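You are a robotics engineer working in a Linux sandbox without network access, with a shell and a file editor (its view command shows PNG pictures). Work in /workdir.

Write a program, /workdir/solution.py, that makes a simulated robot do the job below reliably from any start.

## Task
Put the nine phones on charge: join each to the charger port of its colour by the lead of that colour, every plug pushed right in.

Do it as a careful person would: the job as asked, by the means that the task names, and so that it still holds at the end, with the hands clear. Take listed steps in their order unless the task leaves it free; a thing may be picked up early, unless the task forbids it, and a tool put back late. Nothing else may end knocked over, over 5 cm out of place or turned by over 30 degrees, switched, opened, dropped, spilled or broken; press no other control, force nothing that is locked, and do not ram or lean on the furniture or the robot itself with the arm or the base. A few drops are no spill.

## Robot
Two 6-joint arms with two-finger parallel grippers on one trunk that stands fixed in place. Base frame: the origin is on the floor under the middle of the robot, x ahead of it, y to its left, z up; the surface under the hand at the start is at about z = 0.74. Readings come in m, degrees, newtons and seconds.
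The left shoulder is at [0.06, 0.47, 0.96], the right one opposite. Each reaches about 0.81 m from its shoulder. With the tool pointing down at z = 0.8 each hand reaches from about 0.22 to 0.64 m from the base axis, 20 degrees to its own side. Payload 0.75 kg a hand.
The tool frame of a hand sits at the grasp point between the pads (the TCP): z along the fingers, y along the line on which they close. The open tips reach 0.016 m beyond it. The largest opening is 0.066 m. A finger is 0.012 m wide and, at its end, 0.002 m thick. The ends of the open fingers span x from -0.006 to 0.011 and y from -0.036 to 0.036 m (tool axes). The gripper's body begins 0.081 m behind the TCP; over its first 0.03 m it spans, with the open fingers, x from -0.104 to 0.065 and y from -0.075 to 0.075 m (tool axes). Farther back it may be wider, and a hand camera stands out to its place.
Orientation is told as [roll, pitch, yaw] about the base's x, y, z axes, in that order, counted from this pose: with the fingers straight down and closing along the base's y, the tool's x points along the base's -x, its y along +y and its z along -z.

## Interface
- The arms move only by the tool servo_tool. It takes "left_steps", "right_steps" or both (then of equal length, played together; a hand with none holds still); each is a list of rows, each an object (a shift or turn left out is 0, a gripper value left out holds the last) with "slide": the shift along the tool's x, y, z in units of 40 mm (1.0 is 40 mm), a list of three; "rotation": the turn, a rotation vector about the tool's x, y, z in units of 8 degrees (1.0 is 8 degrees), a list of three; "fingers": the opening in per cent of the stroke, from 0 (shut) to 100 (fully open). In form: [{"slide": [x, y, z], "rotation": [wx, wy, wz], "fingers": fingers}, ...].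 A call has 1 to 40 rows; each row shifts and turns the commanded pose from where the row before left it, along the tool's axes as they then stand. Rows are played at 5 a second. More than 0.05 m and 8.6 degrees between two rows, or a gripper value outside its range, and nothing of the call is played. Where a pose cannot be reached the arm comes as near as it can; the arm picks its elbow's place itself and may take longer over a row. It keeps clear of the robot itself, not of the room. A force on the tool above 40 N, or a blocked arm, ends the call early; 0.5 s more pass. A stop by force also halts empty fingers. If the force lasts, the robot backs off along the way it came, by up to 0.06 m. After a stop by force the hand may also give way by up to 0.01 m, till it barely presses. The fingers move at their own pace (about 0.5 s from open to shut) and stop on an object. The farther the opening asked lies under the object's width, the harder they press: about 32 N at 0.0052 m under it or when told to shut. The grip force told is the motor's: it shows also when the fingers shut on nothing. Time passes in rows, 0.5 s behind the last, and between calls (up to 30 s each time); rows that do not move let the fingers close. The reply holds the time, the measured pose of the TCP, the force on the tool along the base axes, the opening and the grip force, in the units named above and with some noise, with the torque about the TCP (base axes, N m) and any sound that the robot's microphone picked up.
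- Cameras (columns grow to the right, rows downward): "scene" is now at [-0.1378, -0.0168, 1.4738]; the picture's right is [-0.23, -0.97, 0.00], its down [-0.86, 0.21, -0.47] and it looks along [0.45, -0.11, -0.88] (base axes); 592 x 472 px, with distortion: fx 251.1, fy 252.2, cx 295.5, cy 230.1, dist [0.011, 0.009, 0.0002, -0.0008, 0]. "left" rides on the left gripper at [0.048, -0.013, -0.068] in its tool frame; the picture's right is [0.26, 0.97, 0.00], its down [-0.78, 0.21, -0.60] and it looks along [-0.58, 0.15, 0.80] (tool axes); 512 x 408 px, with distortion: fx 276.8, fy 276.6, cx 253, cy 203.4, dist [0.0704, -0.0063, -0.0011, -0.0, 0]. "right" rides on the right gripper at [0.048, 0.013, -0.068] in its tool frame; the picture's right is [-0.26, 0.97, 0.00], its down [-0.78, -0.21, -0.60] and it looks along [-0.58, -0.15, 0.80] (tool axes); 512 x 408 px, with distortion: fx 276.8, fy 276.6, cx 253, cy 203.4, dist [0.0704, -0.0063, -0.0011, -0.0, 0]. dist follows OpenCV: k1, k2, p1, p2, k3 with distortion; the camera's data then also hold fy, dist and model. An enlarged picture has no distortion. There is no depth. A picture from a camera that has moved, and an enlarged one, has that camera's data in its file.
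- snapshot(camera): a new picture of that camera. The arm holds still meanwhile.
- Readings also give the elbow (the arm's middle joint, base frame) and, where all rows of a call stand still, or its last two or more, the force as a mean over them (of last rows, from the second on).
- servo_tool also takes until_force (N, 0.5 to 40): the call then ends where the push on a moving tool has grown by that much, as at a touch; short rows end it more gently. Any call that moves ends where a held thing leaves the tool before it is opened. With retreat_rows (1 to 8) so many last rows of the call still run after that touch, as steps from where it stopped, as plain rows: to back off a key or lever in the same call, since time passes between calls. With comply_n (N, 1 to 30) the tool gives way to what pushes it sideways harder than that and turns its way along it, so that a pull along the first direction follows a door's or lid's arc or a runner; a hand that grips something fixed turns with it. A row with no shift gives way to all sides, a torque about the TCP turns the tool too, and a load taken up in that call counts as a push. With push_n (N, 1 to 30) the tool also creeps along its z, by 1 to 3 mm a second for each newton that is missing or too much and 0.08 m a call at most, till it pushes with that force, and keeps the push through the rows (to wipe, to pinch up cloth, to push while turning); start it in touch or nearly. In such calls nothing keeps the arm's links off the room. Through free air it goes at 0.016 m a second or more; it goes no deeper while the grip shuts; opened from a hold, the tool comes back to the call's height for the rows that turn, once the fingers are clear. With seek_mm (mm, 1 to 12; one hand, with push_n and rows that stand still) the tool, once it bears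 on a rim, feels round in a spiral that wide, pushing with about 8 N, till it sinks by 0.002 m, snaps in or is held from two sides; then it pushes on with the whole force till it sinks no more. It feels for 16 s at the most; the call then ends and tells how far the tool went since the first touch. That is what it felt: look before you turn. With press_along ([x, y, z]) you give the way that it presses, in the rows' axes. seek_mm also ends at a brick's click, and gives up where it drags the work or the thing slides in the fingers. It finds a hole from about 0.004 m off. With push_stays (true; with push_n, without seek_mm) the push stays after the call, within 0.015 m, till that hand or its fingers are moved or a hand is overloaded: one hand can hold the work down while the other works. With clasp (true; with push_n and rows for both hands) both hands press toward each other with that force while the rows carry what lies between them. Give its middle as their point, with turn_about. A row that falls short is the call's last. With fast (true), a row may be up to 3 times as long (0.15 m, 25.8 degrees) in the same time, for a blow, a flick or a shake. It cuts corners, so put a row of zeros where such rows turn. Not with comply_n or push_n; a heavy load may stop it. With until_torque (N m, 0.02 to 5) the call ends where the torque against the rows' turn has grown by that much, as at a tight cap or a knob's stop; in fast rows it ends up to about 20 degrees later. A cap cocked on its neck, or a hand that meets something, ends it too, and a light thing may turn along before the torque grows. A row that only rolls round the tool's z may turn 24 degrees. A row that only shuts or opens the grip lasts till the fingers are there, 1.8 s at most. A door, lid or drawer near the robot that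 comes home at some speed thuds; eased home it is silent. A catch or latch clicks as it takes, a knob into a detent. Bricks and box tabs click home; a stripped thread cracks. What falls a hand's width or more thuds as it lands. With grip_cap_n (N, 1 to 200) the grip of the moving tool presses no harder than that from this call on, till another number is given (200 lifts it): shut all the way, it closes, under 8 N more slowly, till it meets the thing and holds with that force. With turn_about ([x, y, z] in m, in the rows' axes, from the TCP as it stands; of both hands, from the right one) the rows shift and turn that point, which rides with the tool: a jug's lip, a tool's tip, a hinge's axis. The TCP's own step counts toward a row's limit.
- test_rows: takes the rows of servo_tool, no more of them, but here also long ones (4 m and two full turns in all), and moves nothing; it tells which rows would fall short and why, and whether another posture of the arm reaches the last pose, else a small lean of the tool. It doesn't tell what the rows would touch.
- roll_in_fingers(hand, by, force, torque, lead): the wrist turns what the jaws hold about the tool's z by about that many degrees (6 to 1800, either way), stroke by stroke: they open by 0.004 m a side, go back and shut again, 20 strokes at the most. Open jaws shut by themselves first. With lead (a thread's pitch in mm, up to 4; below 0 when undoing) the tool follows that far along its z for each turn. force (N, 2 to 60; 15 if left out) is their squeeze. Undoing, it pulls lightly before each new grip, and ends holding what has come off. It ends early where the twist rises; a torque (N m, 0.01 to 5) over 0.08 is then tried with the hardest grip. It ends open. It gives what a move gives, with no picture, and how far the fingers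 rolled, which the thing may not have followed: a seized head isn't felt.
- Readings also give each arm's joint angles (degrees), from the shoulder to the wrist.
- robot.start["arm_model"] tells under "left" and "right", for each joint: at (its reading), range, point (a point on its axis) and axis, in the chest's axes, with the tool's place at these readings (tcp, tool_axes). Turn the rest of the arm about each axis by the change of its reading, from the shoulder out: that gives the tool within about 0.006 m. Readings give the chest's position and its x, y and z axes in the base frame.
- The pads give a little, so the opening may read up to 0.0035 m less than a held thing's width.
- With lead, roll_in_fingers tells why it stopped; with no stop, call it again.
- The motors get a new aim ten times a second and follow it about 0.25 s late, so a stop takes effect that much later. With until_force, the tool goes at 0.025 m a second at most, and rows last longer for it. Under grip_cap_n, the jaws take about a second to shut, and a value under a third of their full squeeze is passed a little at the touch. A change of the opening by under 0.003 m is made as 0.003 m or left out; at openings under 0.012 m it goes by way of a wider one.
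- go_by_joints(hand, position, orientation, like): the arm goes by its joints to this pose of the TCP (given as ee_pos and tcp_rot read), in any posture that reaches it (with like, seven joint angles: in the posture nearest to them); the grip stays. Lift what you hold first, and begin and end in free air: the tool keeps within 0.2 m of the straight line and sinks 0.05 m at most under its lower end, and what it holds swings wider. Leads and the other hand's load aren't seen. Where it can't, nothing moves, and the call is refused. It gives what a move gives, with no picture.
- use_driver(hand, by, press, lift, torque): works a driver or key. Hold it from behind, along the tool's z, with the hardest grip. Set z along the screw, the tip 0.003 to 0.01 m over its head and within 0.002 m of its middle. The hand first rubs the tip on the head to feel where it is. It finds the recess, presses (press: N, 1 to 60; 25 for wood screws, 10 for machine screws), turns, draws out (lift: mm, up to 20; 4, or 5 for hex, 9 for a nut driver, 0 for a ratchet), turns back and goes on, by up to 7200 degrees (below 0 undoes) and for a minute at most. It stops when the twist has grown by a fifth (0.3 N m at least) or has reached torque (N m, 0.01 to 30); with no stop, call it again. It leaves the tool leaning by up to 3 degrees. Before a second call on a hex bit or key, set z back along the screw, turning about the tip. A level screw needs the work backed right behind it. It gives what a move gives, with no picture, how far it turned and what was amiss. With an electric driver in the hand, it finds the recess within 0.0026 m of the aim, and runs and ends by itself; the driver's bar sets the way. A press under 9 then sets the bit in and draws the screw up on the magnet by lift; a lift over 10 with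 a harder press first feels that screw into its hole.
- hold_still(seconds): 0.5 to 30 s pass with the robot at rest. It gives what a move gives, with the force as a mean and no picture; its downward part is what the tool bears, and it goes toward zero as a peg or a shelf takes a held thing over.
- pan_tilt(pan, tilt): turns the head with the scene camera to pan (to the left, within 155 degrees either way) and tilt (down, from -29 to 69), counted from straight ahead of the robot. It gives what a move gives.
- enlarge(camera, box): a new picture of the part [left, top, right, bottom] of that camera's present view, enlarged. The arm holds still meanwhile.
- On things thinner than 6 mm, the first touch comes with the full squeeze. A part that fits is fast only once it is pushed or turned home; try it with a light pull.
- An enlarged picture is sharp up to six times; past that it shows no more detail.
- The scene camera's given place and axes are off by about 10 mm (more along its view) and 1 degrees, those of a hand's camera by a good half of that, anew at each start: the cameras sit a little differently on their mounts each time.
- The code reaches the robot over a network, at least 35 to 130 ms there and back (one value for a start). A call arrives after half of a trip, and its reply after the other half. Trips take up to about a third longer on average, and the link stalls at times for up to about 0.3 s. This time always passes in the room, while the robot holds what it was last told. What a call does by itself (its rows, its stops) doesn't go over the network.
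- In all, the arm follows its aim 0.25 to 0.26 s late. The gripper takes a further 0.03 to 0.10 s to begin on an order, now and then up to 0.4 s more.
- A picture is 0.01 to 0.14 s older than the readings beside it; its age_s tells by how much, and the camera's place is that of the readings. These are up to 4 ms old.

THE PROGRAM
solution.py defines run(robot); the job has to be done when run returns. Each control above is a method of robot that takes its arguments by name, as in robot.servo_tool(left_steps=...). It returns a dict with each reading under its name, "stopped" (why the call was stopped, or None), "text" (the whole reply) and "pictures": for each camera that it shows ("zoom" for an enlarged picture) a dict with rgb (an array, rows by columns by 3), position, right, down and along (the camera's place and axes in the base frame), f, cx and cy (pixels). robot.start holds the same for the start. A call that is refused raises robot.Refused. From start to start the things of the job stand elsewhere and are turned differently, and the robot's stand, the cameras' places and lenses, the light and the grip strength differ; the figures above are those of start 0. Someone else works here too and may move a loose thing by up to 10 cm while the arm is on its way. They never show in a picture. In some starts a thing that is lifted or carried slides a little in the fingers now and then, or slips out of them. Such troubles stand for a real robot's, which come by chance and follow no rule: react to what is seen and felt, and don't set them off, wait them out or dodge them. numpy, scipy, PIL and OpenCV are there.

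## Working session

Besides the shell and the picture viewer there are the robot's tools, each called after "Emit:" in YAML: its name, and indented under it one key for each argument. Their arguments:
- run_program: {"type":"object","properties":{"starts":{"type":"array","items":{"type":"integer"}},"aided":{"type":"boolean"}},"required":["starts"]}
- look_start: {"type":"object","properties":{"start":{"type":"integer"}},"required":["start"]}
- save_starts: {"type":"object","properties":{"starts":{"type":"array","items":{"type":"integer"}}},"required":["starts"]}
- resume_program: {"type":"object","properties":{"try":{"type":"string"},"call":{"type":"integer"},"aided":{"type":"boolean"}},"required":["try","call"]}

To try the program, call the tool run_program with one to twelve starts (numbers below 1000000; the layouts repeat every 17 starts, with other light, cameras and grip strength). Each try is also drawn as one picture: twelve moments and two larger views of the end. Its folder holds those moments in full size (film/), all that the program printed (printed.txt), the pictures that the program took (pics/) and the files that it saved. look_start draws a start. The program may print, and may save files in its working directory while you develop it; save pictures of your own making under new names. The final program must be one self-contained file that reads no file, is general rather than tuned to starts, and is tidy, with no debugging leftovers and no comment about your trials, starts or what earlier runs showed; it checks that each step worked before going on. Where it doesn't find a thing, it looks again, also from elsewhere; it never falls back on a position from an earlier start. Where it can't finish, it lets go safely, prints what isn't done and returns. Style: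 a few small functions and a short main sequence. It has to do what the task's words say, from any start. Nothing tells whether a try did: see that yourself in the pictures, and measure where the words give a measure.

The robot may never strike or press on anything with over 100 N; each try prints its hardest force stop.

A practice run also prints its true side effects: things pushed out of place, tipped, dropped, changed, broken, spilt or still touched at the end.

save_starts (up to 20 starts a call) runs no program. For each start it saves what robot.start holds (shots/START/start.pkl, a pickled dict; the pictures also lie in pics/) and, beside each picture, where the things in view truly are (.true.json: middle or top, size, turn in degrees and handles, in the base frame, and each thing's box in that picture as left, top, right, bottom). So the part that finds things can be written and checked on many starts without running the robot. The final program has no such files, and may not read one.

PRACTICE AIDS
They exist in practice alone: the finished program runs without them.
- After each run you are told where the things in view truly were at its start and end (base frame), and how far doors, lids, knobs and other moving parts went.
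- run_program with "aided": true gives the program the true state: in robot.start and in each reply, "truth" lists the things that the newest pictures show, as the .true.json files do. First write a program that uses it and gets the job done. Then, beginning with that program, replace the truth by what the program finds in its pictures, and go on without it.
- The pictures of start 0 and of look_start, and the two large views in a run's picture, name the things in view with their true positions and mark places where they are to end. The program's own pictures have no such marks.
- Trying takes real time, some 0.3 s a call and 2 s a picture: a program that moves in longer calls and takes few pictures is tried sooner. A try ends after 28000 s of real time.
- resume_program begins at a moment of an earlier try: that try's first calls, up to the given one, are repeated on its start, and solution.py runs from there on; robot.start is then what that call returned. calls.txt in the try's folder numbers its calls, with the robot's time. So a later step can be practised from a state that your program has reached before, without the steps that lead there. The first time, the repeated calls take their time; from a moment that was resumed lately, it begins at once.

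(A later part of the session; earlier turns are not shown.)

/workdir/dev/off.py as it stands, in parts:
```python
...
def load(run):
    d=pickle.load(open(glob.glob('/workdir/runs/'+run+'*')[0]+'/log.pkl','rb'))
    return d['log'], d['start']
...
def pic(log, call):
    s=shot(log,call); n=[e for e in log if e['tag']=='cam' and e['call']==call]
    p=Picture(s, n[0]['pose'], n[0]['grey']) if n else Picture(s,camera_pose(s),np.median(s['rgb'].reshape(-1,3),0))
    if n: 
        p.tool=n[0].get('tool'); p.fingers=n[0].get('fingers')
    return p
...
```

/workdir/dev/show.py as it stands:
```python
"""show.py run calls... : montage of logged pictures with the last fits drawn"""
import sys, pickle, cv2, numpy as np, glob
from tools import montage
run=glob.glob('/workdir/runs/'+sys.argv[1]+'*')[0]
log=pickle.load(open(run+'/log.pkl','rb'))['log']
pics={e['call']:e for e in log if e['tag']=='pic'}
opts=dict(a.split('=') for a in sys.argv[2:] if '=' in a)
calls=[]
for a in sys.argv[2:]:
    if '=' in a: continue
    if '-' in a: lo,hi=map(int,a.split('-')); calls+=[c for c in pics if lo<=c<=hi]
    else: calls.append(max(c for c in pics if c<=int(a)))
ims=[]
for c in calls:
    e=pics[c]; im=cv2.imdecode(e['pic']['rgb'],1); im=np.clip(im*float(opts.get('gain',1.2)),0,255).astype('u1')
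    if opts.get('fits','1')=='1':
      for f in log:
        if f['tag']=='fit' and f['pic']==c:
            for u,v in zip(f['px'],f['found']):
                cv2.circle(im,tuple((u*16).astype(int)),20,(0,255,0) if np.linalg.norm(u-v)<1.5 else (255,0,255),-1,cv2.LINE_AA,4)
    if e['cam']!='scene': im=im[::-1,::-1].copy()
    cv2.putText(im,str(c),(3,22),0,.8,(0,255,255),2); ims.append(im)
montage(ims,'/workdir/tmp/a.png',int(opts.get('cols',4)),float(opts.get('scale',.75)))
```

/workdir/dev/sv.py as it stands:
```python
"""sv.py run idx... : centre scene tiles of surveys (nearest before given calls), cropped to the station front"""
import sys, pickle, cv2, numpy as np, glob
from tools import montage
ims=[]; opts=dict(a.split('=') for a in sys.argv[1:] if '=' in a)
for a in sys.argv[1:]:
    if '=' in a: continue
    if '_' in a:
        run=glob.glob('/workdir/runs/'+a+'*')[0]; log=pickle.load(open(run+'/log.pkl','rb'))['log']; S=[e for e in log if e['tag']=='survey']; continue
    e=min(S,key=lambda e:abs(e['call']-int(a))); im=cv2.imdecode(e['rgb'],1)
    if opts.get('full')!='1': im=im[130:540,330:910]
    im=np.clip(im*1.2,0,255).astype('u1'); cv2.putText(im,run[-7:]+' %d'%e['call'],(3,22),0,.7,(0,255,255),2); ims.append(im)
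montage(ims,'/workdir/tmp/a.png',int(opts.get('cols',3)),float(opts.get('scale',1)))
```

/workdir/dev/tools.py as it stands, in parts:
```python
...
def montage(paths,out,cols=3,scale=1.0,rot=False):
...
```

```bash
cd /workdir/dev; awk '$1>=100 && $1<=330' ../runs/021_start47/log.txt | cut -c1-150 | head -130
```

```text
100    at grip [-0.94  0.5   0.56 -0.06 -0.06 -0.22]
112 locate orange {'large': (array([-63.29,   0.72]), -12), 'small': (array([-79.29, -40.06]), -12)}
112 relay orange True 4.1 large (0.09, -0.495)
115    spot 0.92 1.0 [ 2.27 -0.13 -2.83 -0.36  2.73 -1.6 ] [ 2.22  1.53 -2.83]
115   pick right 20 [-61.08   2.28 -19.82] [ -0.08   2.76 -12.92]
117    near 1.0 [-0.59  0.87  0.71 -0.06  1.07 -0.01]
120    at grip [-1.19  0.8  -0.12 -0.45 -0.05  0.53]
132 locate orange {'large': (array([  91.89, -499.14]), -6), 'small': (array([  91.93, -531.  ]), 0)}
135 locate teal {'large': (array([ -0.29, 466.28]), 12), 'small': (array([  3.71, 423.06]), 12)}
135 relay teal True 13.9 large (-0.06, 0.015)
138    spot 0.91 1.0 [ 1.24  0.15 -0.99 -0.21 -0.93 -2.23] [ 1.19 -5.6  -0.99]
138   pick left 10 [  0.89 460.67 -17.97] [-0.11 -0.95  9.73]
140    near 1.0 [-0.43  0.08  0.82 -0.04  0.81  0.18]
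142    at grip [ 1.13  0.28  0.31 -0.17  0.19  0.49]
154 locate teal {'large': (array([-65.29,  12.72]), -12), 'small': (array([-71.56, -47.07]), -18)}
154 relay teal True 8.1 large (-0.09, -0.435)
157    spot 0.89 1.0 [ 2.69  0.82 -3.85 -0.67 -0.62  1.65] [ 3.83  3.37 -3.85]
157   pick right 0 [-61.5   16.14 -20.84] [-0.73 -0.55 -9.67]
159    near 0.91 [-0.65  0.41  0.32 -0.44  0.16  0.14]
163    at grip [ 0.97 -1.2  -1.56  0.52  0.38  0.04]
175 locate teal {'large': (array([ -89.05, -440.  ]), 0), 'small': (array([ -86.56, -501.07]), -18)}
175 === JOIN red 194.2 221.3
181 locate red {'large': (array([-137.29,  227.72]), -12), 'small': (array([-148.29,  185.94]), -12)}
184    spot 0.91 0.99 [ 0.2   1.21 -0.21  0.51  0.06  0.46] [ 0.45  1.14 -0.21]
184   pick left 30 [-136.84  228.86  -17.2 ] [  0.52   0.01 -11.58]
186    near 0.98 [-0.16  0.07  0.09  0.03  0.37  0.01]
188    at grip [ 0.13 -0.84 -0.11  0.25  0.24 -0.02]
194    held 0.96 [ 1.9  -0.24  1.06  0.    0.22  0.17] 0.0149
195    port True 0.92 [-0.86 -0.17  0.92  0.2   0.    0.  ] nose [-18.69  -2.66  -4.89]
196      gap 15 [-13.94  -1.83   0.77]
198    port True 0.93 [-0.38 -0.27  0.07 -0.02 -0.    0.02] nose [-9.77 -0.12 -1.39]
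198      gap 10 [-9.77 -0.12 -1.39]
199      gap 6 [-6.02 -1.   -0.87]
201    port False 0.87 [ 0.08 -0.06  0.26 -0.03  0.    0.02] nose [-3.15 -0.94 -1.  ]
201      gap 3 [-3.15 -0.94 -1.  ]
202      gap 0 [-0.64 -0.03 -1.29]
203      gap -2 [ 1.25 -1.14 -0.51]
204    press 5 [ 2.85 -0.78 -0.61] [-11.3, 7.7, 2.8] 
205    press 10 [ 3.9  -0.55 -0.72] [-14.8, 6.5, 1.7] 
206    press 14 [ 5.36 -0.47 -0.59] [-17.3, 6.8, 0.5] 
207    press 18 [ 8.65 -0.21 -0.58] [-16.9, 5.4, -1.4] 
208   TEXT 251.2 heard: snap
208    press 22 [10.51 -0.52 -0.66] [-22.1, 4.4, 1.0] snap
209    relaxed [10.29 -0.12 -0.8 ] snap
212    seated 0.94 [-0.26 -0.32 -0.04  0.04  0.34  0.68]
215    spot 0.88 1.0 [ 1.8   0.25 -2.31  0.23 -0.31 -3.32] [ -4.4  -18.2   -2.31]
215   pick left 30 [-29.42 108.81 -20.03] [  0.2   -0.34 -15.36]
217    near 0.96 [ 0.18 -0.73  0.57 -0.04  0.57  0.09]
221    at grip [ 0.6   0.05  0.02  0.02  0.06 -0.01]
226    held 0.52 [ 1.02 -0.22  0.6   0.13 -0.54  0.17] 0.0109
227    port True 1.0 [-0.84 -0.37  0.6   0.09 -0.02  0.01] nose [-20.63  -4.52  -3.51]
228      gap 15 [-14.33  -0.11   0.6 ]
230    port True 1.0 [ 0.22 -0.18  0.18 -0.01 -0.02  0.01] nose [-10.3   -0.01  -0.69]
230      gap 10 [-10.3   -0.01  -0.69]
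231      gap 6 [-5.92 -0.13  0.33]
233    port False 1.0 [-0.03 -0.05 -0.04 -0.01 -0.    0.01] nose [-2.32 -0.14  0.3 ]
233      gap 3 [-2.32 -0.14  0.3 ]
234      gap 0 [ 0.05 -0.12 -0.34]
235      gap -2 [ 1.02 -0.5  -0.69]
236    press 5 [ 2.81 -0.58 -0.72] [-11.9, 7.0, 0.7] 
237    press 10 [ 3.61 -0.96 -0.73] [-18.6, 8.2, 1.6] 
238    press 14 [ 5.02 -0.51 -0.3 ] [-17.1, 5.8, 1.4] 
239   TEXT 275.8 heard: snap
239    press 18 [ 9.05 -0.14  1.89] [-22.1, 5.1, 1.5] snap
240    relaxed [8.72 0.27 1.7 ] snap
243    seated 0.98 [-0.77 -0.98 -1.94  0.04  0.25  0.36]
243 === JOIN blue 279.6 221.3
250 locate blue {'large': (array([  61.  , -288.55]), 24), 'small': (array([  74.07, -324.96]), 24)}
250 relay blue False 1.0 large (-0.06, 0.0)
253    spot 0.89 1.0 [ 2.17 -0.06 -1.8   0.12 -0.17 -2.3 ] [ 0.95  4.95 -1.8 ]
253   pick right 20 [  61.9  -283.59  -18.78] [ 0.15 -0.14 22.39]
255    near 1.0 [-0.37 -0.27  0.51 -0.3   0.08 -0.17]
257    at grip [-0.05 -0.55 -0.85 -0.11  0.3   0.13]
269 locate blue {'large': (array([-64.11,  -2.14]), -6), 'small': (array([-94.07,   4.  ]), 0)}
272    spot 0.82 0.91 [ 4.46  1.28 -4.83  0.6   2.97  0.13] [ 4.57  1.8  -4.83]
272   pick left 30 [-59.54  -0.35 -21.81] [ 0.76  2.93 -5.91]
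274    near 0.95 [-0.05 -0.38  0.77 -0.12  0.77  0.04]
278    at grip [-1.55 -1.12 -0.78  0.02 -0.25 -0.06]
284    held 0.98 [ 0.73  0.04 -0.04 -0.43 -2.07 -0.47] 0.0149
285    port True 0.92 [ 0.83  0.71 -0.96  0.23 -0.01  0.01] nose [-20.97  -4.13  -2.3 ]
286      gap 15 [-14.67  -1.02  -0.87]
288    port True 0.93 [ 0.2  -0.44  0.14 -0.04 -0.    0.03] nose [-10.36  -0.7   -0.46]
288      gap 10 [-10.36  -0.7   -0.46]
289      gap 6 [-5.72 -0.31  0.11]
291    port False 0.97 [ 0.01 -0.17 -0.05 -0.02  0.    0.01] nose [-2.41 -0.28  0.33]
291      gap 3 [-2.41 -0.28  0.33]
292      gap 0 [-0.46 -0.38  0.21]
293      gap -2 [ 0.91  0.19 -0.25]
294    press 5 [ 2.68 -0.04 -0.31] [-9.8, 7.0, 1.1] 
295    press 10 [ 3.9  -0.09 -0.46] [-13.6, 7.8, 2.2] 
296    press 14 [ 5.37 -0.36 -0.32] [-17.4, 6.5, 0.4] 
297    press 18 [ 6.16 -0.4  -0.33] [-21.2, 8.0, 1.9] 
298   TEXT 338.8 heard: snap
298    press 22 [10.48  0.03 -0.14] [-19.8, 4.4, -3.4] snap
299    relaxed [10.39  0.41 -0.32] snap
302    seated 0.98 [ 0.26 -0.6  -0.71 -0.35 -0.87  0.34]
306    spot 0.5 0.32 [ 1.33  2.66  1.47  0.1  -2.95  5.34] [18.33 57.65  1.47]
306 TROUBLE the blue small plug is not where it was
307 === JOIN blue 347.9 308.4
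310 locate blue {'small': (array([-88.17,  30.97]), -54)}
313    spot 0.88 0.99 [ 2.62  0.94 -3.29  0.35 -0.35  0.9 ] [ 3.3   0.43 -3.29]
313   pick left 25 [-84.87  31.4  -21.01] [  0.16  -0.48 -53.14]
315    near 1.0 [-0.27 -0.15  0.68 -0.05  0.34  0.01]
317    at grip [-0.09  0.18  0.21  0.08 -0.08 -0.03]
322    held 0.92 [ 1.22  0.08  0.41  0.07  0.6  -0.06] 0.0109
323    port True 1.0 [-0.18 -0.55  0.56  0.01 -0.02  0.01] nose [-21.03  -4.51  -4.59]
324      gap 15 [-15.29  -0.33  -2.03]
326    port False 1.0 [ 0.04 -0.28  0.19 -0.01 -0.    0.01] nose [-9.3   0.54 -0.06]
326      gap 10 [-9.3   0.54 -0.06]
327      gap 6 [-5.83 -0.28  1.39]
329    port False 1.0 [ 0.09 -0.09  0.21 -0.01  0.    0.01] nose [-2.22  0.22  0.08]
329      gap 3 [-2.22  0.22  0.08]
330      gap 0 [-0.38 -0.68 -0.3 ]
```

```bash
cd /workdir/dev; for s in 35 38 42; do echo == $s; grep -E "TROUBLE" ../runs/021_start$s/log.txt | sed -E 's/^[0-9]+ //; s/(red|blue|yellow|green|pink|orange|teal|white|purple)/C/' | sort | uniq -c | sort -rn; grep -E "TEXT" ../runs/021_start$s/log.txt | grep -v snap | cut -c1-220 | head -12; grep -B3 -E " width " ../runs/021_start$s/log.txt | cut -c1-120 | head -24; done
```

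```text
== 35
      9 TROUBLE the C small plug does not go in
      5 TROUBLE the C lead cannot be brought to its port
      2 TROUBLE the C small plug sits badly in the fingers
      2 TROUBLE the C small plug is not where it was
      1 TROUBLE the left arm fell short
      1 TROUBLE the C small plug is not in the fingers
693   pick right 40 [ -16.26 -104.3   -20.24] [-0.01  1.02 -4.54]
695    near 0.82 [ 0.85  0.53  0.04  0.15 -0.28  0.19]
699    at grip [-2.6   8.06 -7.16 -1.11 -0.84 -0.14]
701    width 0.0
== 38
     30 TROUBLE the C small plug does not go in
      4 TROUBLE the C small plug is not where it was
      2 TROUBLE the right arm was stopped
      2 TROUBLE the C small plug sits badly in the fingers
1939   TEXT 1698.0 stops so far: 1
1940   TEXT 1699.2 heard: pop | stops so far: 1
1941   TEXT 1700.0 stops so far: 1
1942   TEXT 1700.8 stops so far: 1
1943   TEXT 1703.0 stops so far: 1
1944   TEXT 1704.2 stops so far: 1
1945   TEXT 1709.0 stops so far: 1
1952   TEXT 1714.5 stops so far: 1
1955   TEXT 1716.4 stops so far: 1
1957   TEXT 1717.3 stops so far: 1
1958   TEXT 1718.0 stops so far: 1
1959   TEXT 1718.8 stops so far: 1
== 42
      6 TROUBLE the C small plug is not where it was
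      5 TROUBLE the left hand does not see the ports
      5 TROUBLE the C small plug is not in the fingers
      2 TROUBLE the port for the C large plug is not in view
      2 TROUBLE the C small plug does not go in
      2 TROUBLE no grip fits
      1 TROUBLE the right arm was stopped
      1 TROUBLE the left arm was stopped
      1 TROUBLE the C lead cannot be brought to its port
      1 TROUBLE the C large plug has moved
730   TEXT 698.7 heard: pop
792   TEXT 763.4 stops so far: 1, the hardest at 40 N | stopped in row 1 (left hand): the force on the tool passed its limit at 40 N (the readings are from after the stop); the commanded pose is now the measured one
793   TEXT 764.2 stops so far: 1, the hardest at 40 N
794   TEXT 768.0 stops so far: 1, the hardest at 40 N
801   TEXT 773.8 stops so far: 1, the hardest at 40 N
804   TEXT 776.0 stops so far: 1, the hardest at 40 N
806   TEXT 776.9 stops so far: 1, the hardest at 40 N
807   TEXT 777.9 stops so far: 1, the hardest at 40 N
808   TEXT 778.6 stops so far: 1, the hardest at 40 N
809   TEXT 779.4 stops so far: 1, the hardest at 40 N
810   TEXT 780.8 stops so far: 1, the hardest at 40 N
811   TEXT 781.9 stops so far: 1, the hardest at 40 N
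721   pick right 40 [-18.84 142.95 -18.89] [-1.99  6.02 33.1 ]
723    near 0.81 [-0.06  0.01 -0.27  0.1   0.46  0.08]
727    at grip [-4.58  7.02 -7.52 -0.15 -0.43 -0.13]
729    width 0.0
--
747   pick right 40 [-12.96 147.24 -18.98] [-1.58  5.48 25.37]
749    near 0.54 [ 0.66  3.34  0.21  0.63 -0.56  0.12]
753    at grip [-5.24  6.23 -7.58 -0.53 -0.7   0.16]
755    width 0.0
--
1056    at grip [-3.37  9.25 -3.71 -0.51 -0.59 -0.56]
1057   TEXT 1059.5 stops so far: 1, the hardest at 40 N
1058   TEXT 1060.6 stops so far: 1, the hardest at 40 N
1058    width 0.0
--
1073    at grip [-2.73  7.71 -2.92 -0.35 -0.57 -0.71]
1074   TEXT 1079.2 stops so far: 1, the hardest at 40 N
1075   TEXT 1080.2 stops so far: 1, the hardest at 40 N
1075    width 0.0
--
1090    at grip [-1.71  7.78 -3.56 -0.26 -0.41 -0.38]
1091   TEXT 1099.0 stops so far: 1, the hardest at 40 N
1092   TEXT 1100.1 stops so far: 1, the hardest at 40 N
1092    width 0.0
```

```bash
cd /workdir/dev; python - <<'E'
import re,glob,numpy as np
for d in sorted(glob.glob('/workdir/runs/021*')):
    rows=[]
    prev=''
    for l in open(d+'/log.txt'):
        w=l.split()
        if len(w)>1 and w[1]=='pick': fresh=True
        if len(w)>1 and w[1]=='held' and fresh:
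            v=np.array(re.findall(r'\[([^\]]*)\]',l)[0].split(),float); rows.append((int(w[0]),float(w[2]),*v,float(w[-1])*1e3)); fresh=False
    r=np.array(rows); np.set_printoptions(precision=1,suppress=True,linewidth=200)
    print(d,len(r),'med',np.median(r,0)[1:]); print(r[(np.abs(r[:,2:5]).max(1)>2.5)|(np.abs(r[:,5:8]).max(1)>4)])
E
python sv.py 021_start35 700 900 1500 2500 021_start38 900 1500 2300 021_start42 700 1000 cols=3 scale=0.9
```

```text
/workdir/runs/021_start35 25 med [ 0.8  0.6 -0.2  1.1 -0.1 -0.   0.  10.8]
[[ 234.     0.9    3.6   -0.7    1.2    0.3    2.7    0.1   10.8]
 [ 459.     1.     0.4   -0.2    3.6   -0.     0.2    0.4   10.8]
 [1520.     0.8    0.4    0.     1.1   -0.1   -7.5   -0.5   10.8]
 [1915.     0.5   -0.1   -0.1   -0.6   -0.1    4.    -0.2   10.8]]
/workdir/runs/021_start38 44 med [ 0.8  0.6  0.   0.5  0.  -0.1  0.1 10.9]
[[2017.     0.5   -6.5    0.     0.2    0.2    0.3   -0.3   10.9]
 [2218.     0.6    0.6   -0.2   -0.2   -0.2   -6.5    0.1   10.8]
 [2790.     0.5   -1.6   -0.1   -7.3    0.    26.5    0.1   10.9]]
/workdir/runs/021_start42 18 med [ 0.9  0.4 -0.1  0.4 -0.  -0.5 -0.1 14.7]
[[ 512.     0.6    3.2   -0.1    0.     0.2   -0.6   -0.1   10.8]
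 [ 697.     0.8   -0.1   -0.1    0.5    0.    -6.6   -0.2   14.7]
 [1126.     0.9    0.1    0.2    0.4   -0.1   -5.8   -0.1   14.7]]
/workdir/runs/021_start47 21 med [ 0.8  0.7  0.1  1.1  0.1 -0.2 -0.3 10.9]
[[ 643.     0.6    3.3   -0.1    0.6    0.    -1.5   -0.4   10.9]
 [ 839.     0.5   -0.9    0.     2.6    0.1    1.3   -0.2   10.9]
 [1102.     0.4   -0.1    0.1    2.9    0.2   -7.2    0.4   10.9]]
```

View /workdir/tmp/a.png

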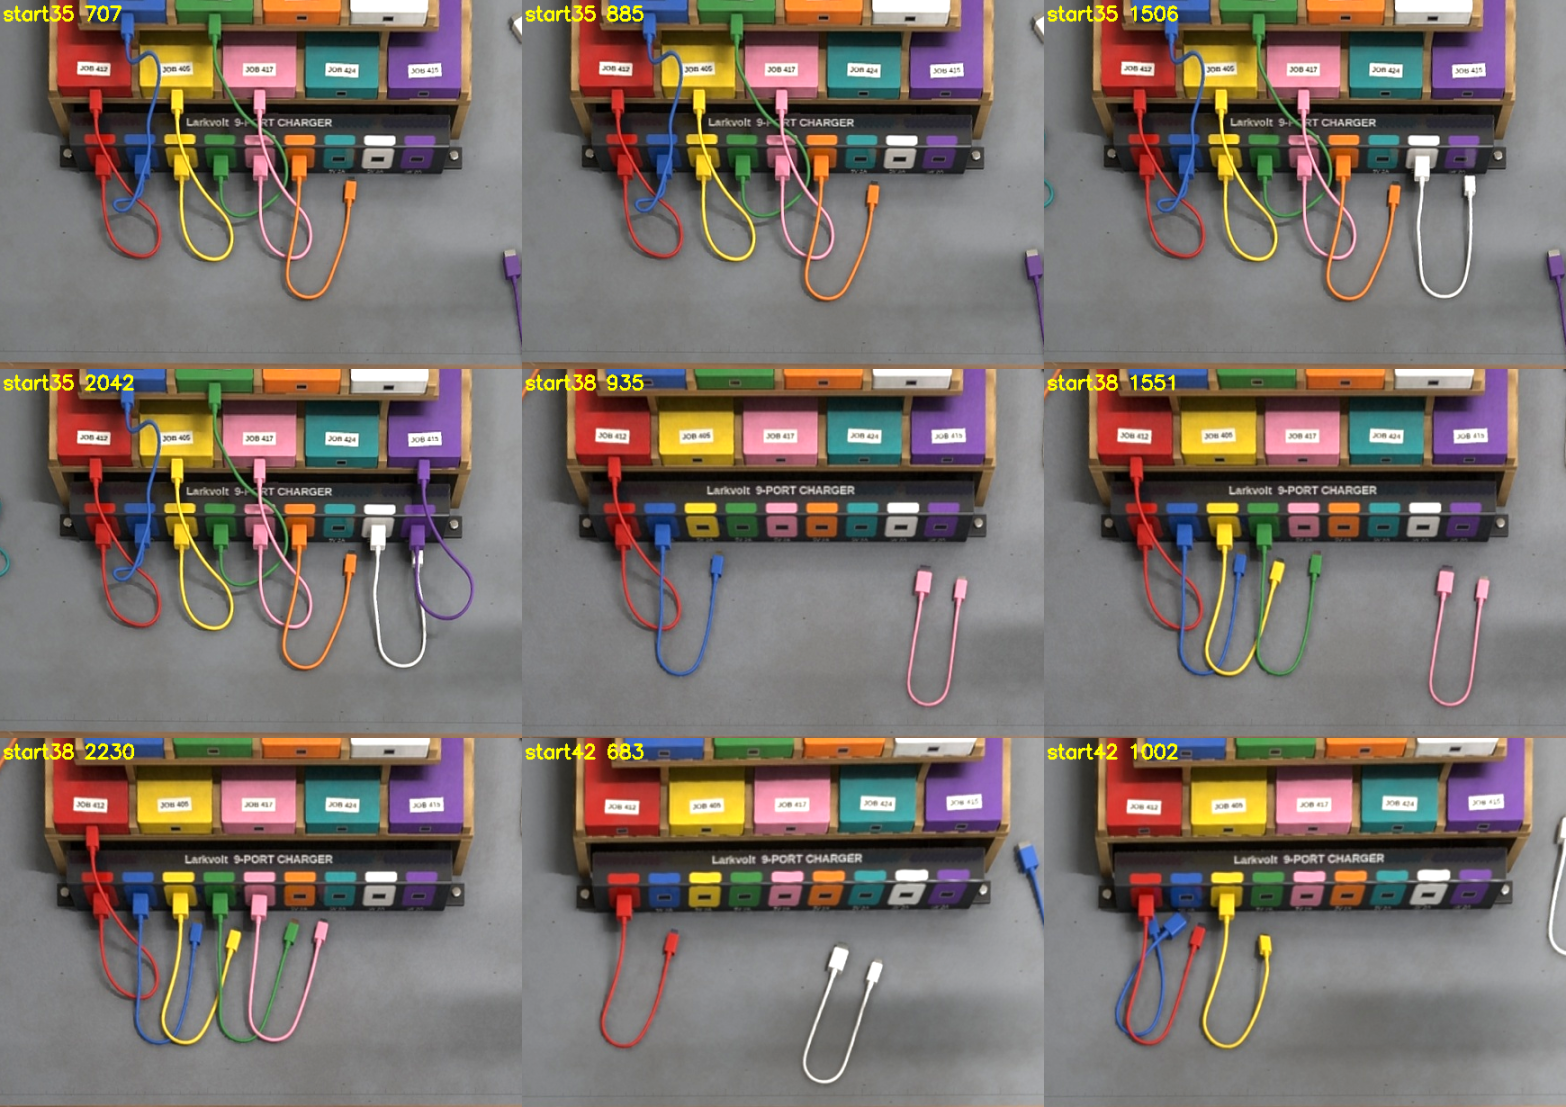

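```bash
cd /workdir/dev; python - <<'E'
from off import *
for run,lo,hi in (('021_start35',690,701),('021_start42',720,729),('021_start42',1050,1057)):
    log,start=load(run); print(run)
    for e in log:
        if lo<=e['call']<=hi and e['tag']=='play':
            r=[x for x in log if x['tag']=='reply' and x['call']==e['call']][0]['r']; s=e['side']
            print(e['call'],s,'aim',np.degrees(e['path'][-1]),'q-aim',np.degrees(e['q']-e['path'][-1]),r[s+'_ee_pos'],r[s+'_contact_force'])
E
grep -n -B6 "SHORT" ../runs/021_start35/log.txt | cut -c1-140; python show.py 021_start35 692 693 695 cols=3
```

```text
021_start35
691 right aim [ 62.84  41.29  83.96 -54.13  52.7   97.49] q-aim [-0.12 -0.03  1.1   0.15 -0.4   0.24] [0.4156, -0.0597, 0.8214] [0.9, 1.0, 1.6]
694 right aim [ 58.96  48.43  79.87 -57.74  45.95  98.36] q-aim [ 0.07  0.04  1.9  -0.4  -0.21  0.48] [0.4477, -0.0604, 0.7729] [-3.6, -5.4, 4.7]
696 right aim [ 58.74  49.32  79.14 -58.68  45.17  99.5 ] q-aim [ 0.15 -0.02  1.83  0.06 -0.3  -0.17] [0.4503, -0.0564, 0.7692] [-5.4, -7.3, 4.7]
697 right aim [ 58.01  49.99  80.52 -59.19  44.88 100.28] q-aim [ 0.95 -0.49  0.68 -1.26 -0.37  0.9 ] [0.4518, -0.0555, 0.7688] [-1.2, 5.1, 9.0]
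698 right aim [ 58.01  49.99  80.52 -59.19  44.88 100.28] q-aim [ 0.93 -0.53  0.83 -1.56 -0.52  0.95] [0.452, -0.0556, 0.7688] [-1.0, 4.3, 8.6]
699 right aim [ 58.01  49.99  79.28 -59.19  44.88 100.28] q-aim [ 0.86 -0.47  1.73 -0.8  -0.31  0.68] [0.4522, -0.0556, 0.7689] [-5.9, -5.1, 9.8]
700 right aim [ 58.01  49.99  79.28 -59.19  44.88 100.28] q-aim [ 0.22 -0.35  1.36 -0.35  0.07  0.39] [0.4571, -0.06, 0.7691] [-7.0, -8.7, 9.6]
021_start42
722 right aim [ 55.13  49.13  74.39 -29.04  26.27  40.25] q-aim [ 0.13  0.19  1.    0.3   0.46 -0.18] [0.4461, 0.0107, 0.7732] [-8.4, -11.6, 6.8]
724 right aim [ 54.77  50.53  73.33 -28.26  26.15  39.65] q-aim [ 0.58 -0.44  1.26  0.1   0.65 -0.04] [0.4458, 0.013, 0.7693] [-13.2, -15.2, 12.8]
725 right aim [ 54.4   51.48  72.87 -28.63  25.67  40.11] q-aim [ 1.08 -0.91  0.96  0.83  1.51 -0.38] [0.4457, 0.0152, 0.768] [-19.6, -21.5, 22.4]
726 right aim [ 54.4   51.48  73.95 -28.63  25.67  40.11] q-aim [ 1.31 -0.85 -0.11 -0.11  1.37  0.45] [0.4449, 0.0165, 0.768] [-10.7, -8.2, 18.4]
727 right aim [ 54.4   51.48  73.95 -28.63  25.67  40.11] q-aim [ 1.29 -0.85 -0.12  0.17  1.28  0.25] [0.4448, 0.0168, 0.768] [-10.9, -8.2, 16.9]
728 right aim [ 54.4   51.48  73.95 -28.63  25.67  40.11] q-aim [ 0.87 -0.57 -0.01 -0.11  0.1   0.35] [0.4483, 0.0163, 0.7661] [-4.0, -2.1, 12.3]
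021_start42
1051 right aim [47.9  42.02 87.2  -8.17 22.9   9.25] q-aim [-0.27 -0.32  1.44  0.1   0.3  -0.15] [0.4474, -0.062, 0.7719] [-8.0, -9.7, 9.2]
1053 right aim [ 48.47  43.47  85.9  -10.33  22.85  12.49] q-aim [ 0.03 -0.3   1.79  0.66 -0.23 -0.83] [0.4447, -0.055, 0.7638] [-8.1, -10.1, 9.1]
1054 right aim [ 47.16  44.13  85.69 -10.79  22.52  13.01] q-aim [ 1.5  -0.7   1.57  0.17  0.38 -0.07] [0.4454, -0.0539, 0.7634] [-14.6, -9.5, 13.5]
1055 right aim [ 47.16  44.13  86.85 -10.79  22.52  13.01] q-aim [ 1.52 -0.67  0.41  0.08  0.25  0.03] [0.4455, -0.0536, 0.7633] [-3.5, 0.7, 13.9]
1056 right aim [ 47.16  44.13  86.85 -10.79  22.52  13.01] q-aim [ 1.49 -0.68  0.44  0.3   0.1  -0.19] [0.4456, -0.0534, 0.7634] [-3.9, 1.6, 12.6]
1057 right aim [ 47.16  44.13  86.85 -10.79  22.52  13.01] q-aim [ 0.66 -0.72  0.54 -0.53 -0.2   0.48] [0.4526, -0.0592, 0.7638] [-1.7, -0.9, 10.3]
162-283   TEXT 263.5 heard: snap
163-283    press 22 [ 9.46 -0.02  1.25] [-26.8, 6.4, -0.3] snap
164-284    relaxed [8.7  0.29 1.52] snap
165-287    seated 0.98 [-0.18 -1.24 -0.72 -0.44  0.    0.02]
166-287 === JOIN yellow 267.3 169.4
167-294 locate yellow {'large': (array([-74.29, 404.28]), 12), 'small': (array([-70.29, 363.06]), 12)}
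168:295 SHORT [-0.27 -0.31 -0.15  4.31  0.53 -5.02]
```

View /workdir/tmp/a.png

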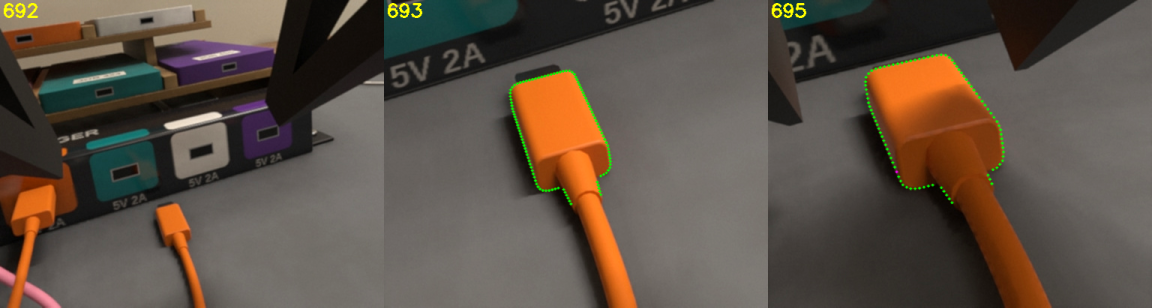

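```bash
cd /workdir/dev; for s in 35 38 42 47; do grep -E "fingers|view" ../runs/021_start$s/log.txt | grep -v TROUB | head -16 | cut -c1-150; echo; done; python show.py 021_start42 8-34 cols=5 scale=0.6
```

```text
13 left fingers 0.93 [-2.08 -0.26  9.39  0.27  0.05 -0.17]
15 left fingers 0.92 [ 0.16 -0.02 -0.38  0.15  0.01  0.03]
18 left view 0 5 5 0.16611643781176189 [ 0.19 -0.04 -0.   -4.57 -0.06 -1.9 ] [488.3  48.8 761. ] 0.2519700821915661
20 left view 0 7 12 0.19135784950943258 [ 0.44  0.31  0.25 -5.87  0.01 -0.13] [489.04  50.58 761.  ] 0.971990786703422
22 left view 25 7 19 0.21505224658803426 [ 0.66  0.05  0.71 -6.17 -0.88  0.52] [487.92  45.97 761.  ] 1.6931360357790683
24 left view -30 5 20 0.46235126722756364 [ 0.61  0.19  0.73 -6.4  -0.52  0.66] [487.    48.78 761.  ] 1.5146861460891976
28 right fingers 0.96 [ 6.15 -2.23  0.53 -0.1   0.14  0.33]
30 right fingers 0.96 [ 0.18  0.11 -0.42 -0.    0.03  0.01]
33 right view 0 3 3 0.11736565761811171 [-0.15  0.06 -0.04  3.06 -0.74  2.84] [483.69  31.85 761.  ] 0.24392190139131378
35 right view 0 4 7 0.16045861995343544 [-0.37  0.01  0.13  3.59 -2.41  1.67] [481.94  40.64 761.  ] 0.7405932095397773
37 right view 25 3 9 0.2155812370806387 [-0.33 -0.29  0.53  3.9  -2.64  1.65] [479.94  40.42 761.  ] 0.6110098261740122
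39 right view -30 4 8 0.5308899261875135 [-0.53  0.07  0.14  3.44 -1.69  1.64] [481.49  35.23 761.  ] 1.276712129190672
41 right view 0 3 11 0.7421291185925106 [-0.39 -0.31  0.66  3.62 -1.9   1.77] [479.73  35.1  761.  ] 0.8259345295591233
43 right view 0 4 11 0.941722947979197 [-0.19 -0.26  0.53  3.74 -2.07  2.23] [480.48  38.16 761.  ] 0.22305136734412137
45 right view 0 4 17 0.7007516848201348 [-0.19 -0.19  0.46  3.67 -2.02  2.22] [480.65  37.83 761.  ] 0.2440772719102046

13 left fingers 0.86 [ 1.5   7.11 -0.25  0.43 -0.01 -0.3 ]
15 left fingers 0.82 [-0.3   0.08  0.64  0.12 -0.03 -0.06]
18 left view 0 4 4 0.07957877698661675 [-0.05  0.35  0.19  2.82 -0.28 -0.2 ] [474.2   19.95 761.  ] 0.15026832406717114
20 left view 0 5 9 0.13111405852699942 [-0.16  0.25  0.27  3.1  -0.51 -0.71] [473.69  19.16 761.  ] -0.1484315507734362
22 left view 25 5 14 0.29316371595006824 [-0.28 -0.02  0.55  3.42 -0.1  -1.15] [472.09  23.37 761.  ] -0.5396403041434495
24 left view -30 7 19 0.3893391505531327 [-0.31  0.12  0.47  3.2   0.1  -1.02] [472.13  24.53 761.  ] -0.6364085025014932
28 right fingers 0.85 [ 0.86 -1.02  2.36 -0.35 -0.05  0.06]
30 right fingers 0.66 [ 1.66  1.03 -3.68 -0.23 -0.03  0.17]
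32 right fingers 0.9 [ 0.09 -0.04 -0.15 -0.18  0.02 -0.09]
35 right view 0 6 6 0.030478271655323894 [-0.03  0.07  0.03  1.07 -0.13  0.19] [481.18  29.19 761.  ] -0.016614508981548044
37 right view 0 5 11 0.08382448169447351 [-0.07  0.14  0.21  0.7  -0.72  0.3 ] [482.07  30.82 761.  ] 0.09469384330007001
39 right view 25 5 16 0.1320180559642248 [-0.   -0.06  0.53  0.75 -0.82  0.46] [480.88  30.42 761.  ] -0.11228139947880594
41 right view -30 4 20 0.2865790909819637 [-0.08  0.14  0.31  0.62 -0.7   0.31] [481.23  30.08 761.  ] 0.12796206648767383

13 left fingers 0.95 [-4.   -3.35  4.84  0.26 -0.08  0.03]
15 left fingers 0.94 [-0.49  0.15  0.99  0.14 -0.1   0.13]
49 left fingers 0.95 [ 0.51 -0.06 -0.99  0.05 -0.02  0.06]
83 left fingers 0.95 [ 0.02  0.   -0.01  0.03 -0.02  0.03]
117 left fingers 0.95 [ 0.    0.   -0.    0.02 -0.01  0.01]
151 left fingers 0.95 [-0.    0.    0.    0.01  0.    0.01]
185 right fingers 0.88 [ 0.08  1.57 -8.87 -0.08  0.03 -0.22]
187 right fingers 0.83 [-0.48 -0.12  0.8  -0.09  0.02 -0.08]
190 right view 0 6 6 0.08927601027680128 [-0.01  0.05 -0.01  1.68 -1.07  1.23] [ 477.75 -116.27  761.  ] 1.9581529784826237
192 right view 0 5 11 0.17749446863733728 [ 0.38  0.23  0.27  0.43 -0.77  3.74] [ 477.52 -119.44  761.  ] 0.8474155625428981
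194 right view 25 6 17 0.17685452051330353 [ 0.52  0.1   0.44  0.47 -1.08  3.98] [ 476.7  -117.42  761.  ] 0.38772348744248725
196 right view -30 6 23 0.31488712419250897 [ 0.45  0.63 -0.1   0.09 -0.84  4.13] [ 478.62 -117.21  761.  ] 0.6148089652800496

13 left fingers 0.77 [ 8.8  -4.43 -5.78  0.15 -0.01  0.37]
15 left fingers 0.83 [-0.22  0.11  0.55  0.23 -0.06  0.17]
18 left view 0 7 7 0.042834722289301484 [ 0.02 -0.06 -0.03 -0.43 -0.09 -0.1 ] [483.08 -15.5  761.  ] 0.028013831876197593
20 left view 0 5 12 0.1768181076626945 [ 0.27  0.19  0.17 -1.49  0.08  1.6 ] [483.9  -12.88 761.  ] 0.7144451778931193
22 left view 25 3 15 0.20191228891950647 [ 0.14  0.14  0.1  -1.33  0.45  1.13] [484.32 -10.54 761.  ] 0.2917155896232676
24 left view -30 7 18 0.45410973992546744 [ 0.05  0.5  -0.29 -1.52  0.49  1.02] [484.94 -11.12 761.  ] 0.03883037697012136
28 right fingers 0.81 [ 9.2   0.83  1.44 -0.18 -0.12 -0.02]
30 right fingers 0.74 [-0.21 -0.07  0.63 -0.11 -0.12 -0.09]
32 right fingers 0.89 [ 0.31  0.02 -0.85 -0.03 -0.06 -0.01]
35 right view 0 5 5 0.06823724093713252 [ 0.13  0.03  0.08 -1.48  0.58 -3.  ] [480.96 -25.51 761.  ] -0.28820245606416306
37 right view 0 8 13 0.1870080274592351 [ 0.37  0.25  0.33 -2.48  1.04 -1.34] [480.99 -29.96 761.  ] -0.9364418989329047
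39 right view 25 6 19 0.23546159607907455 [ 0.31  0.03  0.53 -2.16  0.91 -1.76] [479.73 -30.41 761.  ] -0.7717741187669309
41 right view -30 5 21 0.36501398139774466 [ 0.28  0.19  0.34 -2.23  0.95 -1.81] [480.15 -30.01 761.  ] -0.683013018710135
```

View /workdir/tmp/a.png

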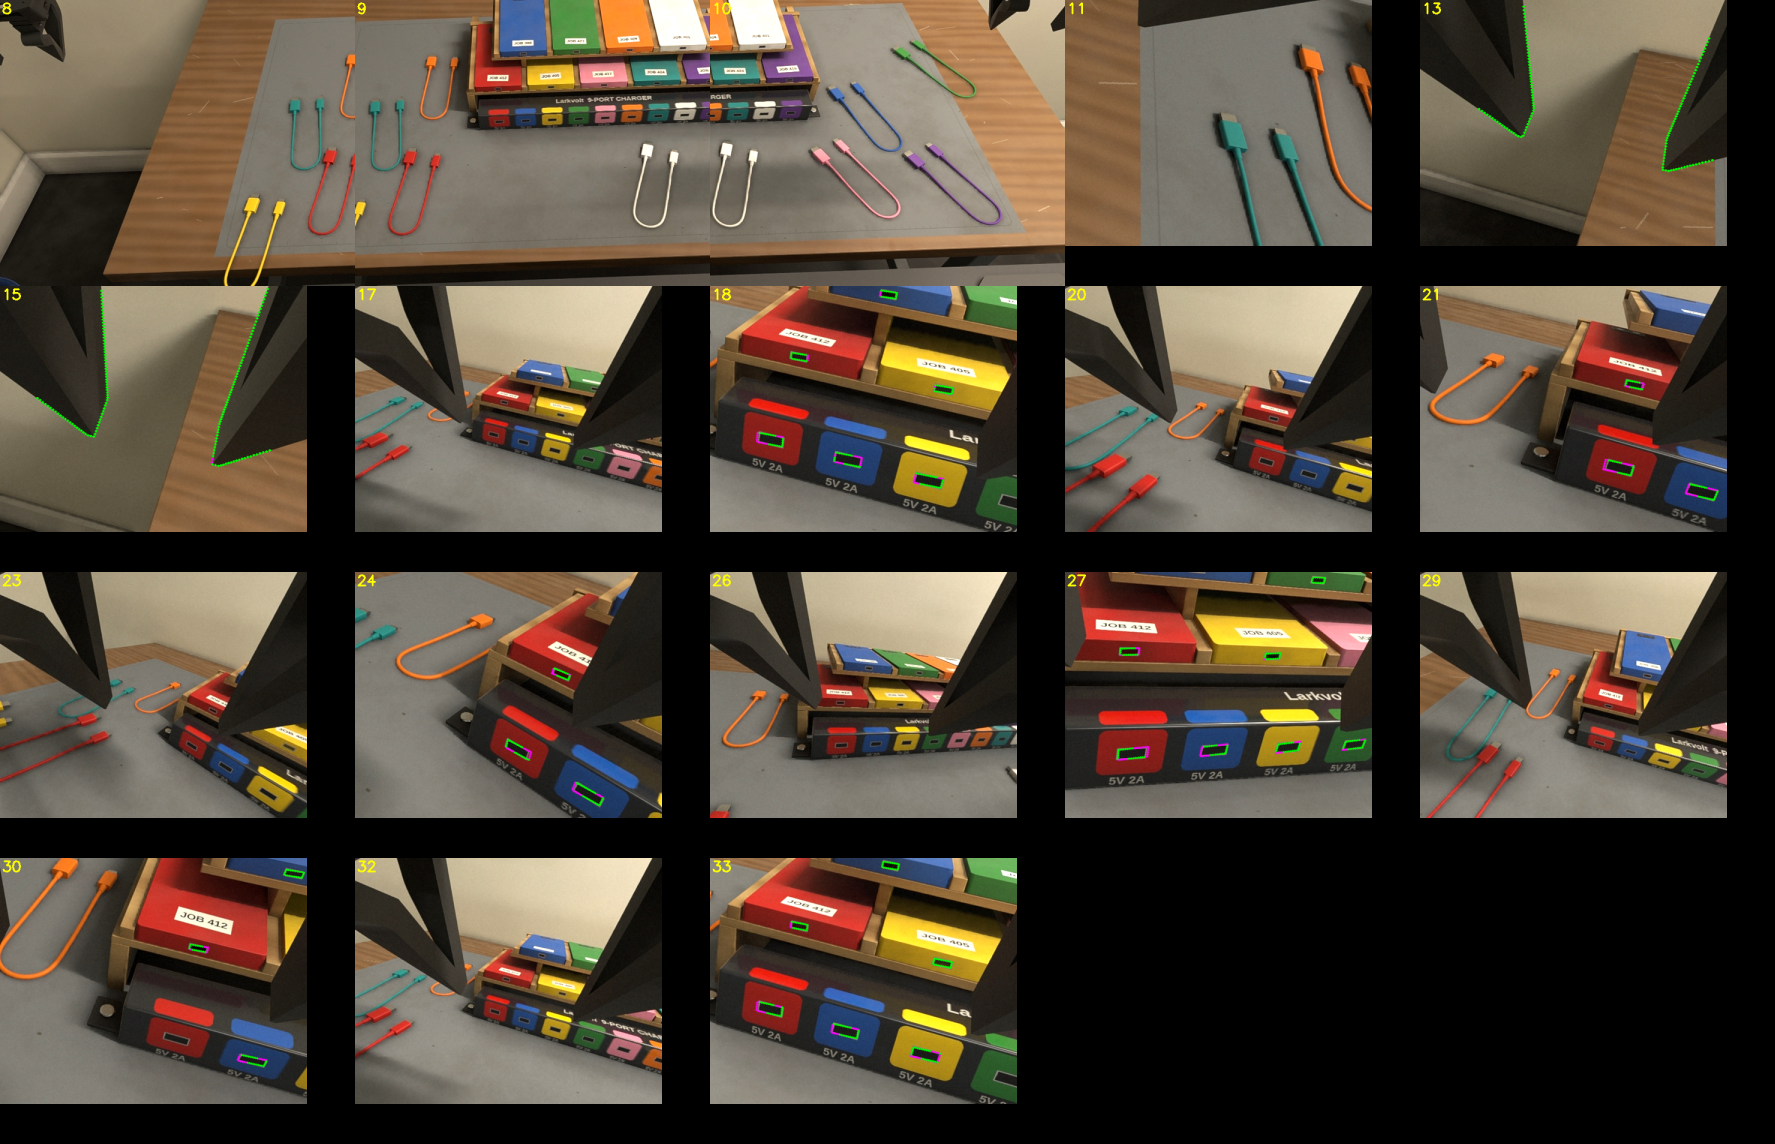

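```bash
cd /workdir/dev; cat > a14.py <<'E'
from off import *
from tools import montage
ims=[]
for run,call in (('021_start42',18),('021_start42',27),('021_start42',190),('021_start47',18),('021_start35',33),('021_start38',18)):
    log,start=load(run); p=pic(log,call)
    fits=[f for f in log if f['tag']=='fit' and f['pic']==call]
    print(run,call,[round(f['share'],2) for f in fits])
    big=sorted(fits,key=lambda f:-np.ptp(f['px'][:,0]))
    for f in big[:2]+big[-2:-1]:
        c=f['px'].mean(0); s=6
        im=cv2.warpAffine(np.clip(p.rgb[...,::-1]*110,0,255).astype('u1'),np.array([[s,0,280-s*c[0]],[0,s,130-s*c[1]]]),(560,260),flags=cv2.INTER_CUBIC)
        for u,v in zip(f['px'],f['found']):
            cv2.circle(im,tuple(((u-c)*s+(280,130)).astype(int)),2,(0,255,0),-1); cv2.circle(im,tuple(((v-c)*s+(280,130)).astype(int)),1,(255,0,255),-1)
        im=im[::-1,::-1].copy(); cv2.putText(im,'%s %d %.2f'%(run[-2:],call,f['share']),(3,22),0,.7,(0,255,255),2); ims.append(im)
montage(ims,'/workdir/tmp/a.png',3,0.9)
E
python a14.py
```

```text
021_start42 18 [np.float64(0.38), np.float64(0.44), np.float64(0.32), np.float64(0.58), np.float64(0.46), np.float64(0.52)]
021_start42 27 [np.float64(0.36), np.float64(0.43), np.float64(0.41), np.float64(0.54), np.float64(0.52), np.float64(0.62), np.float64(0.74)]
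021_start42 190 [np.float64(1.0), np.float64(1.0), np.float64(1.0), np.float64(0.96), np.float64(1.0), np.float64(0.92)]
021_start47 18 [np.float64(1.0), np.float64(1.0), np.float64(1.0), np.float64(1.0), np.float64(0.65), np.float64(1.0), np.float64(1.0)]
021_start35 33 [np.float64(0.7), np.float64(0.65), np.float64(0.64)]
021_start38 18 [np.float64(0.79), np.float64(0.96), np.float64(0.88), np.float64(0.88)]
```

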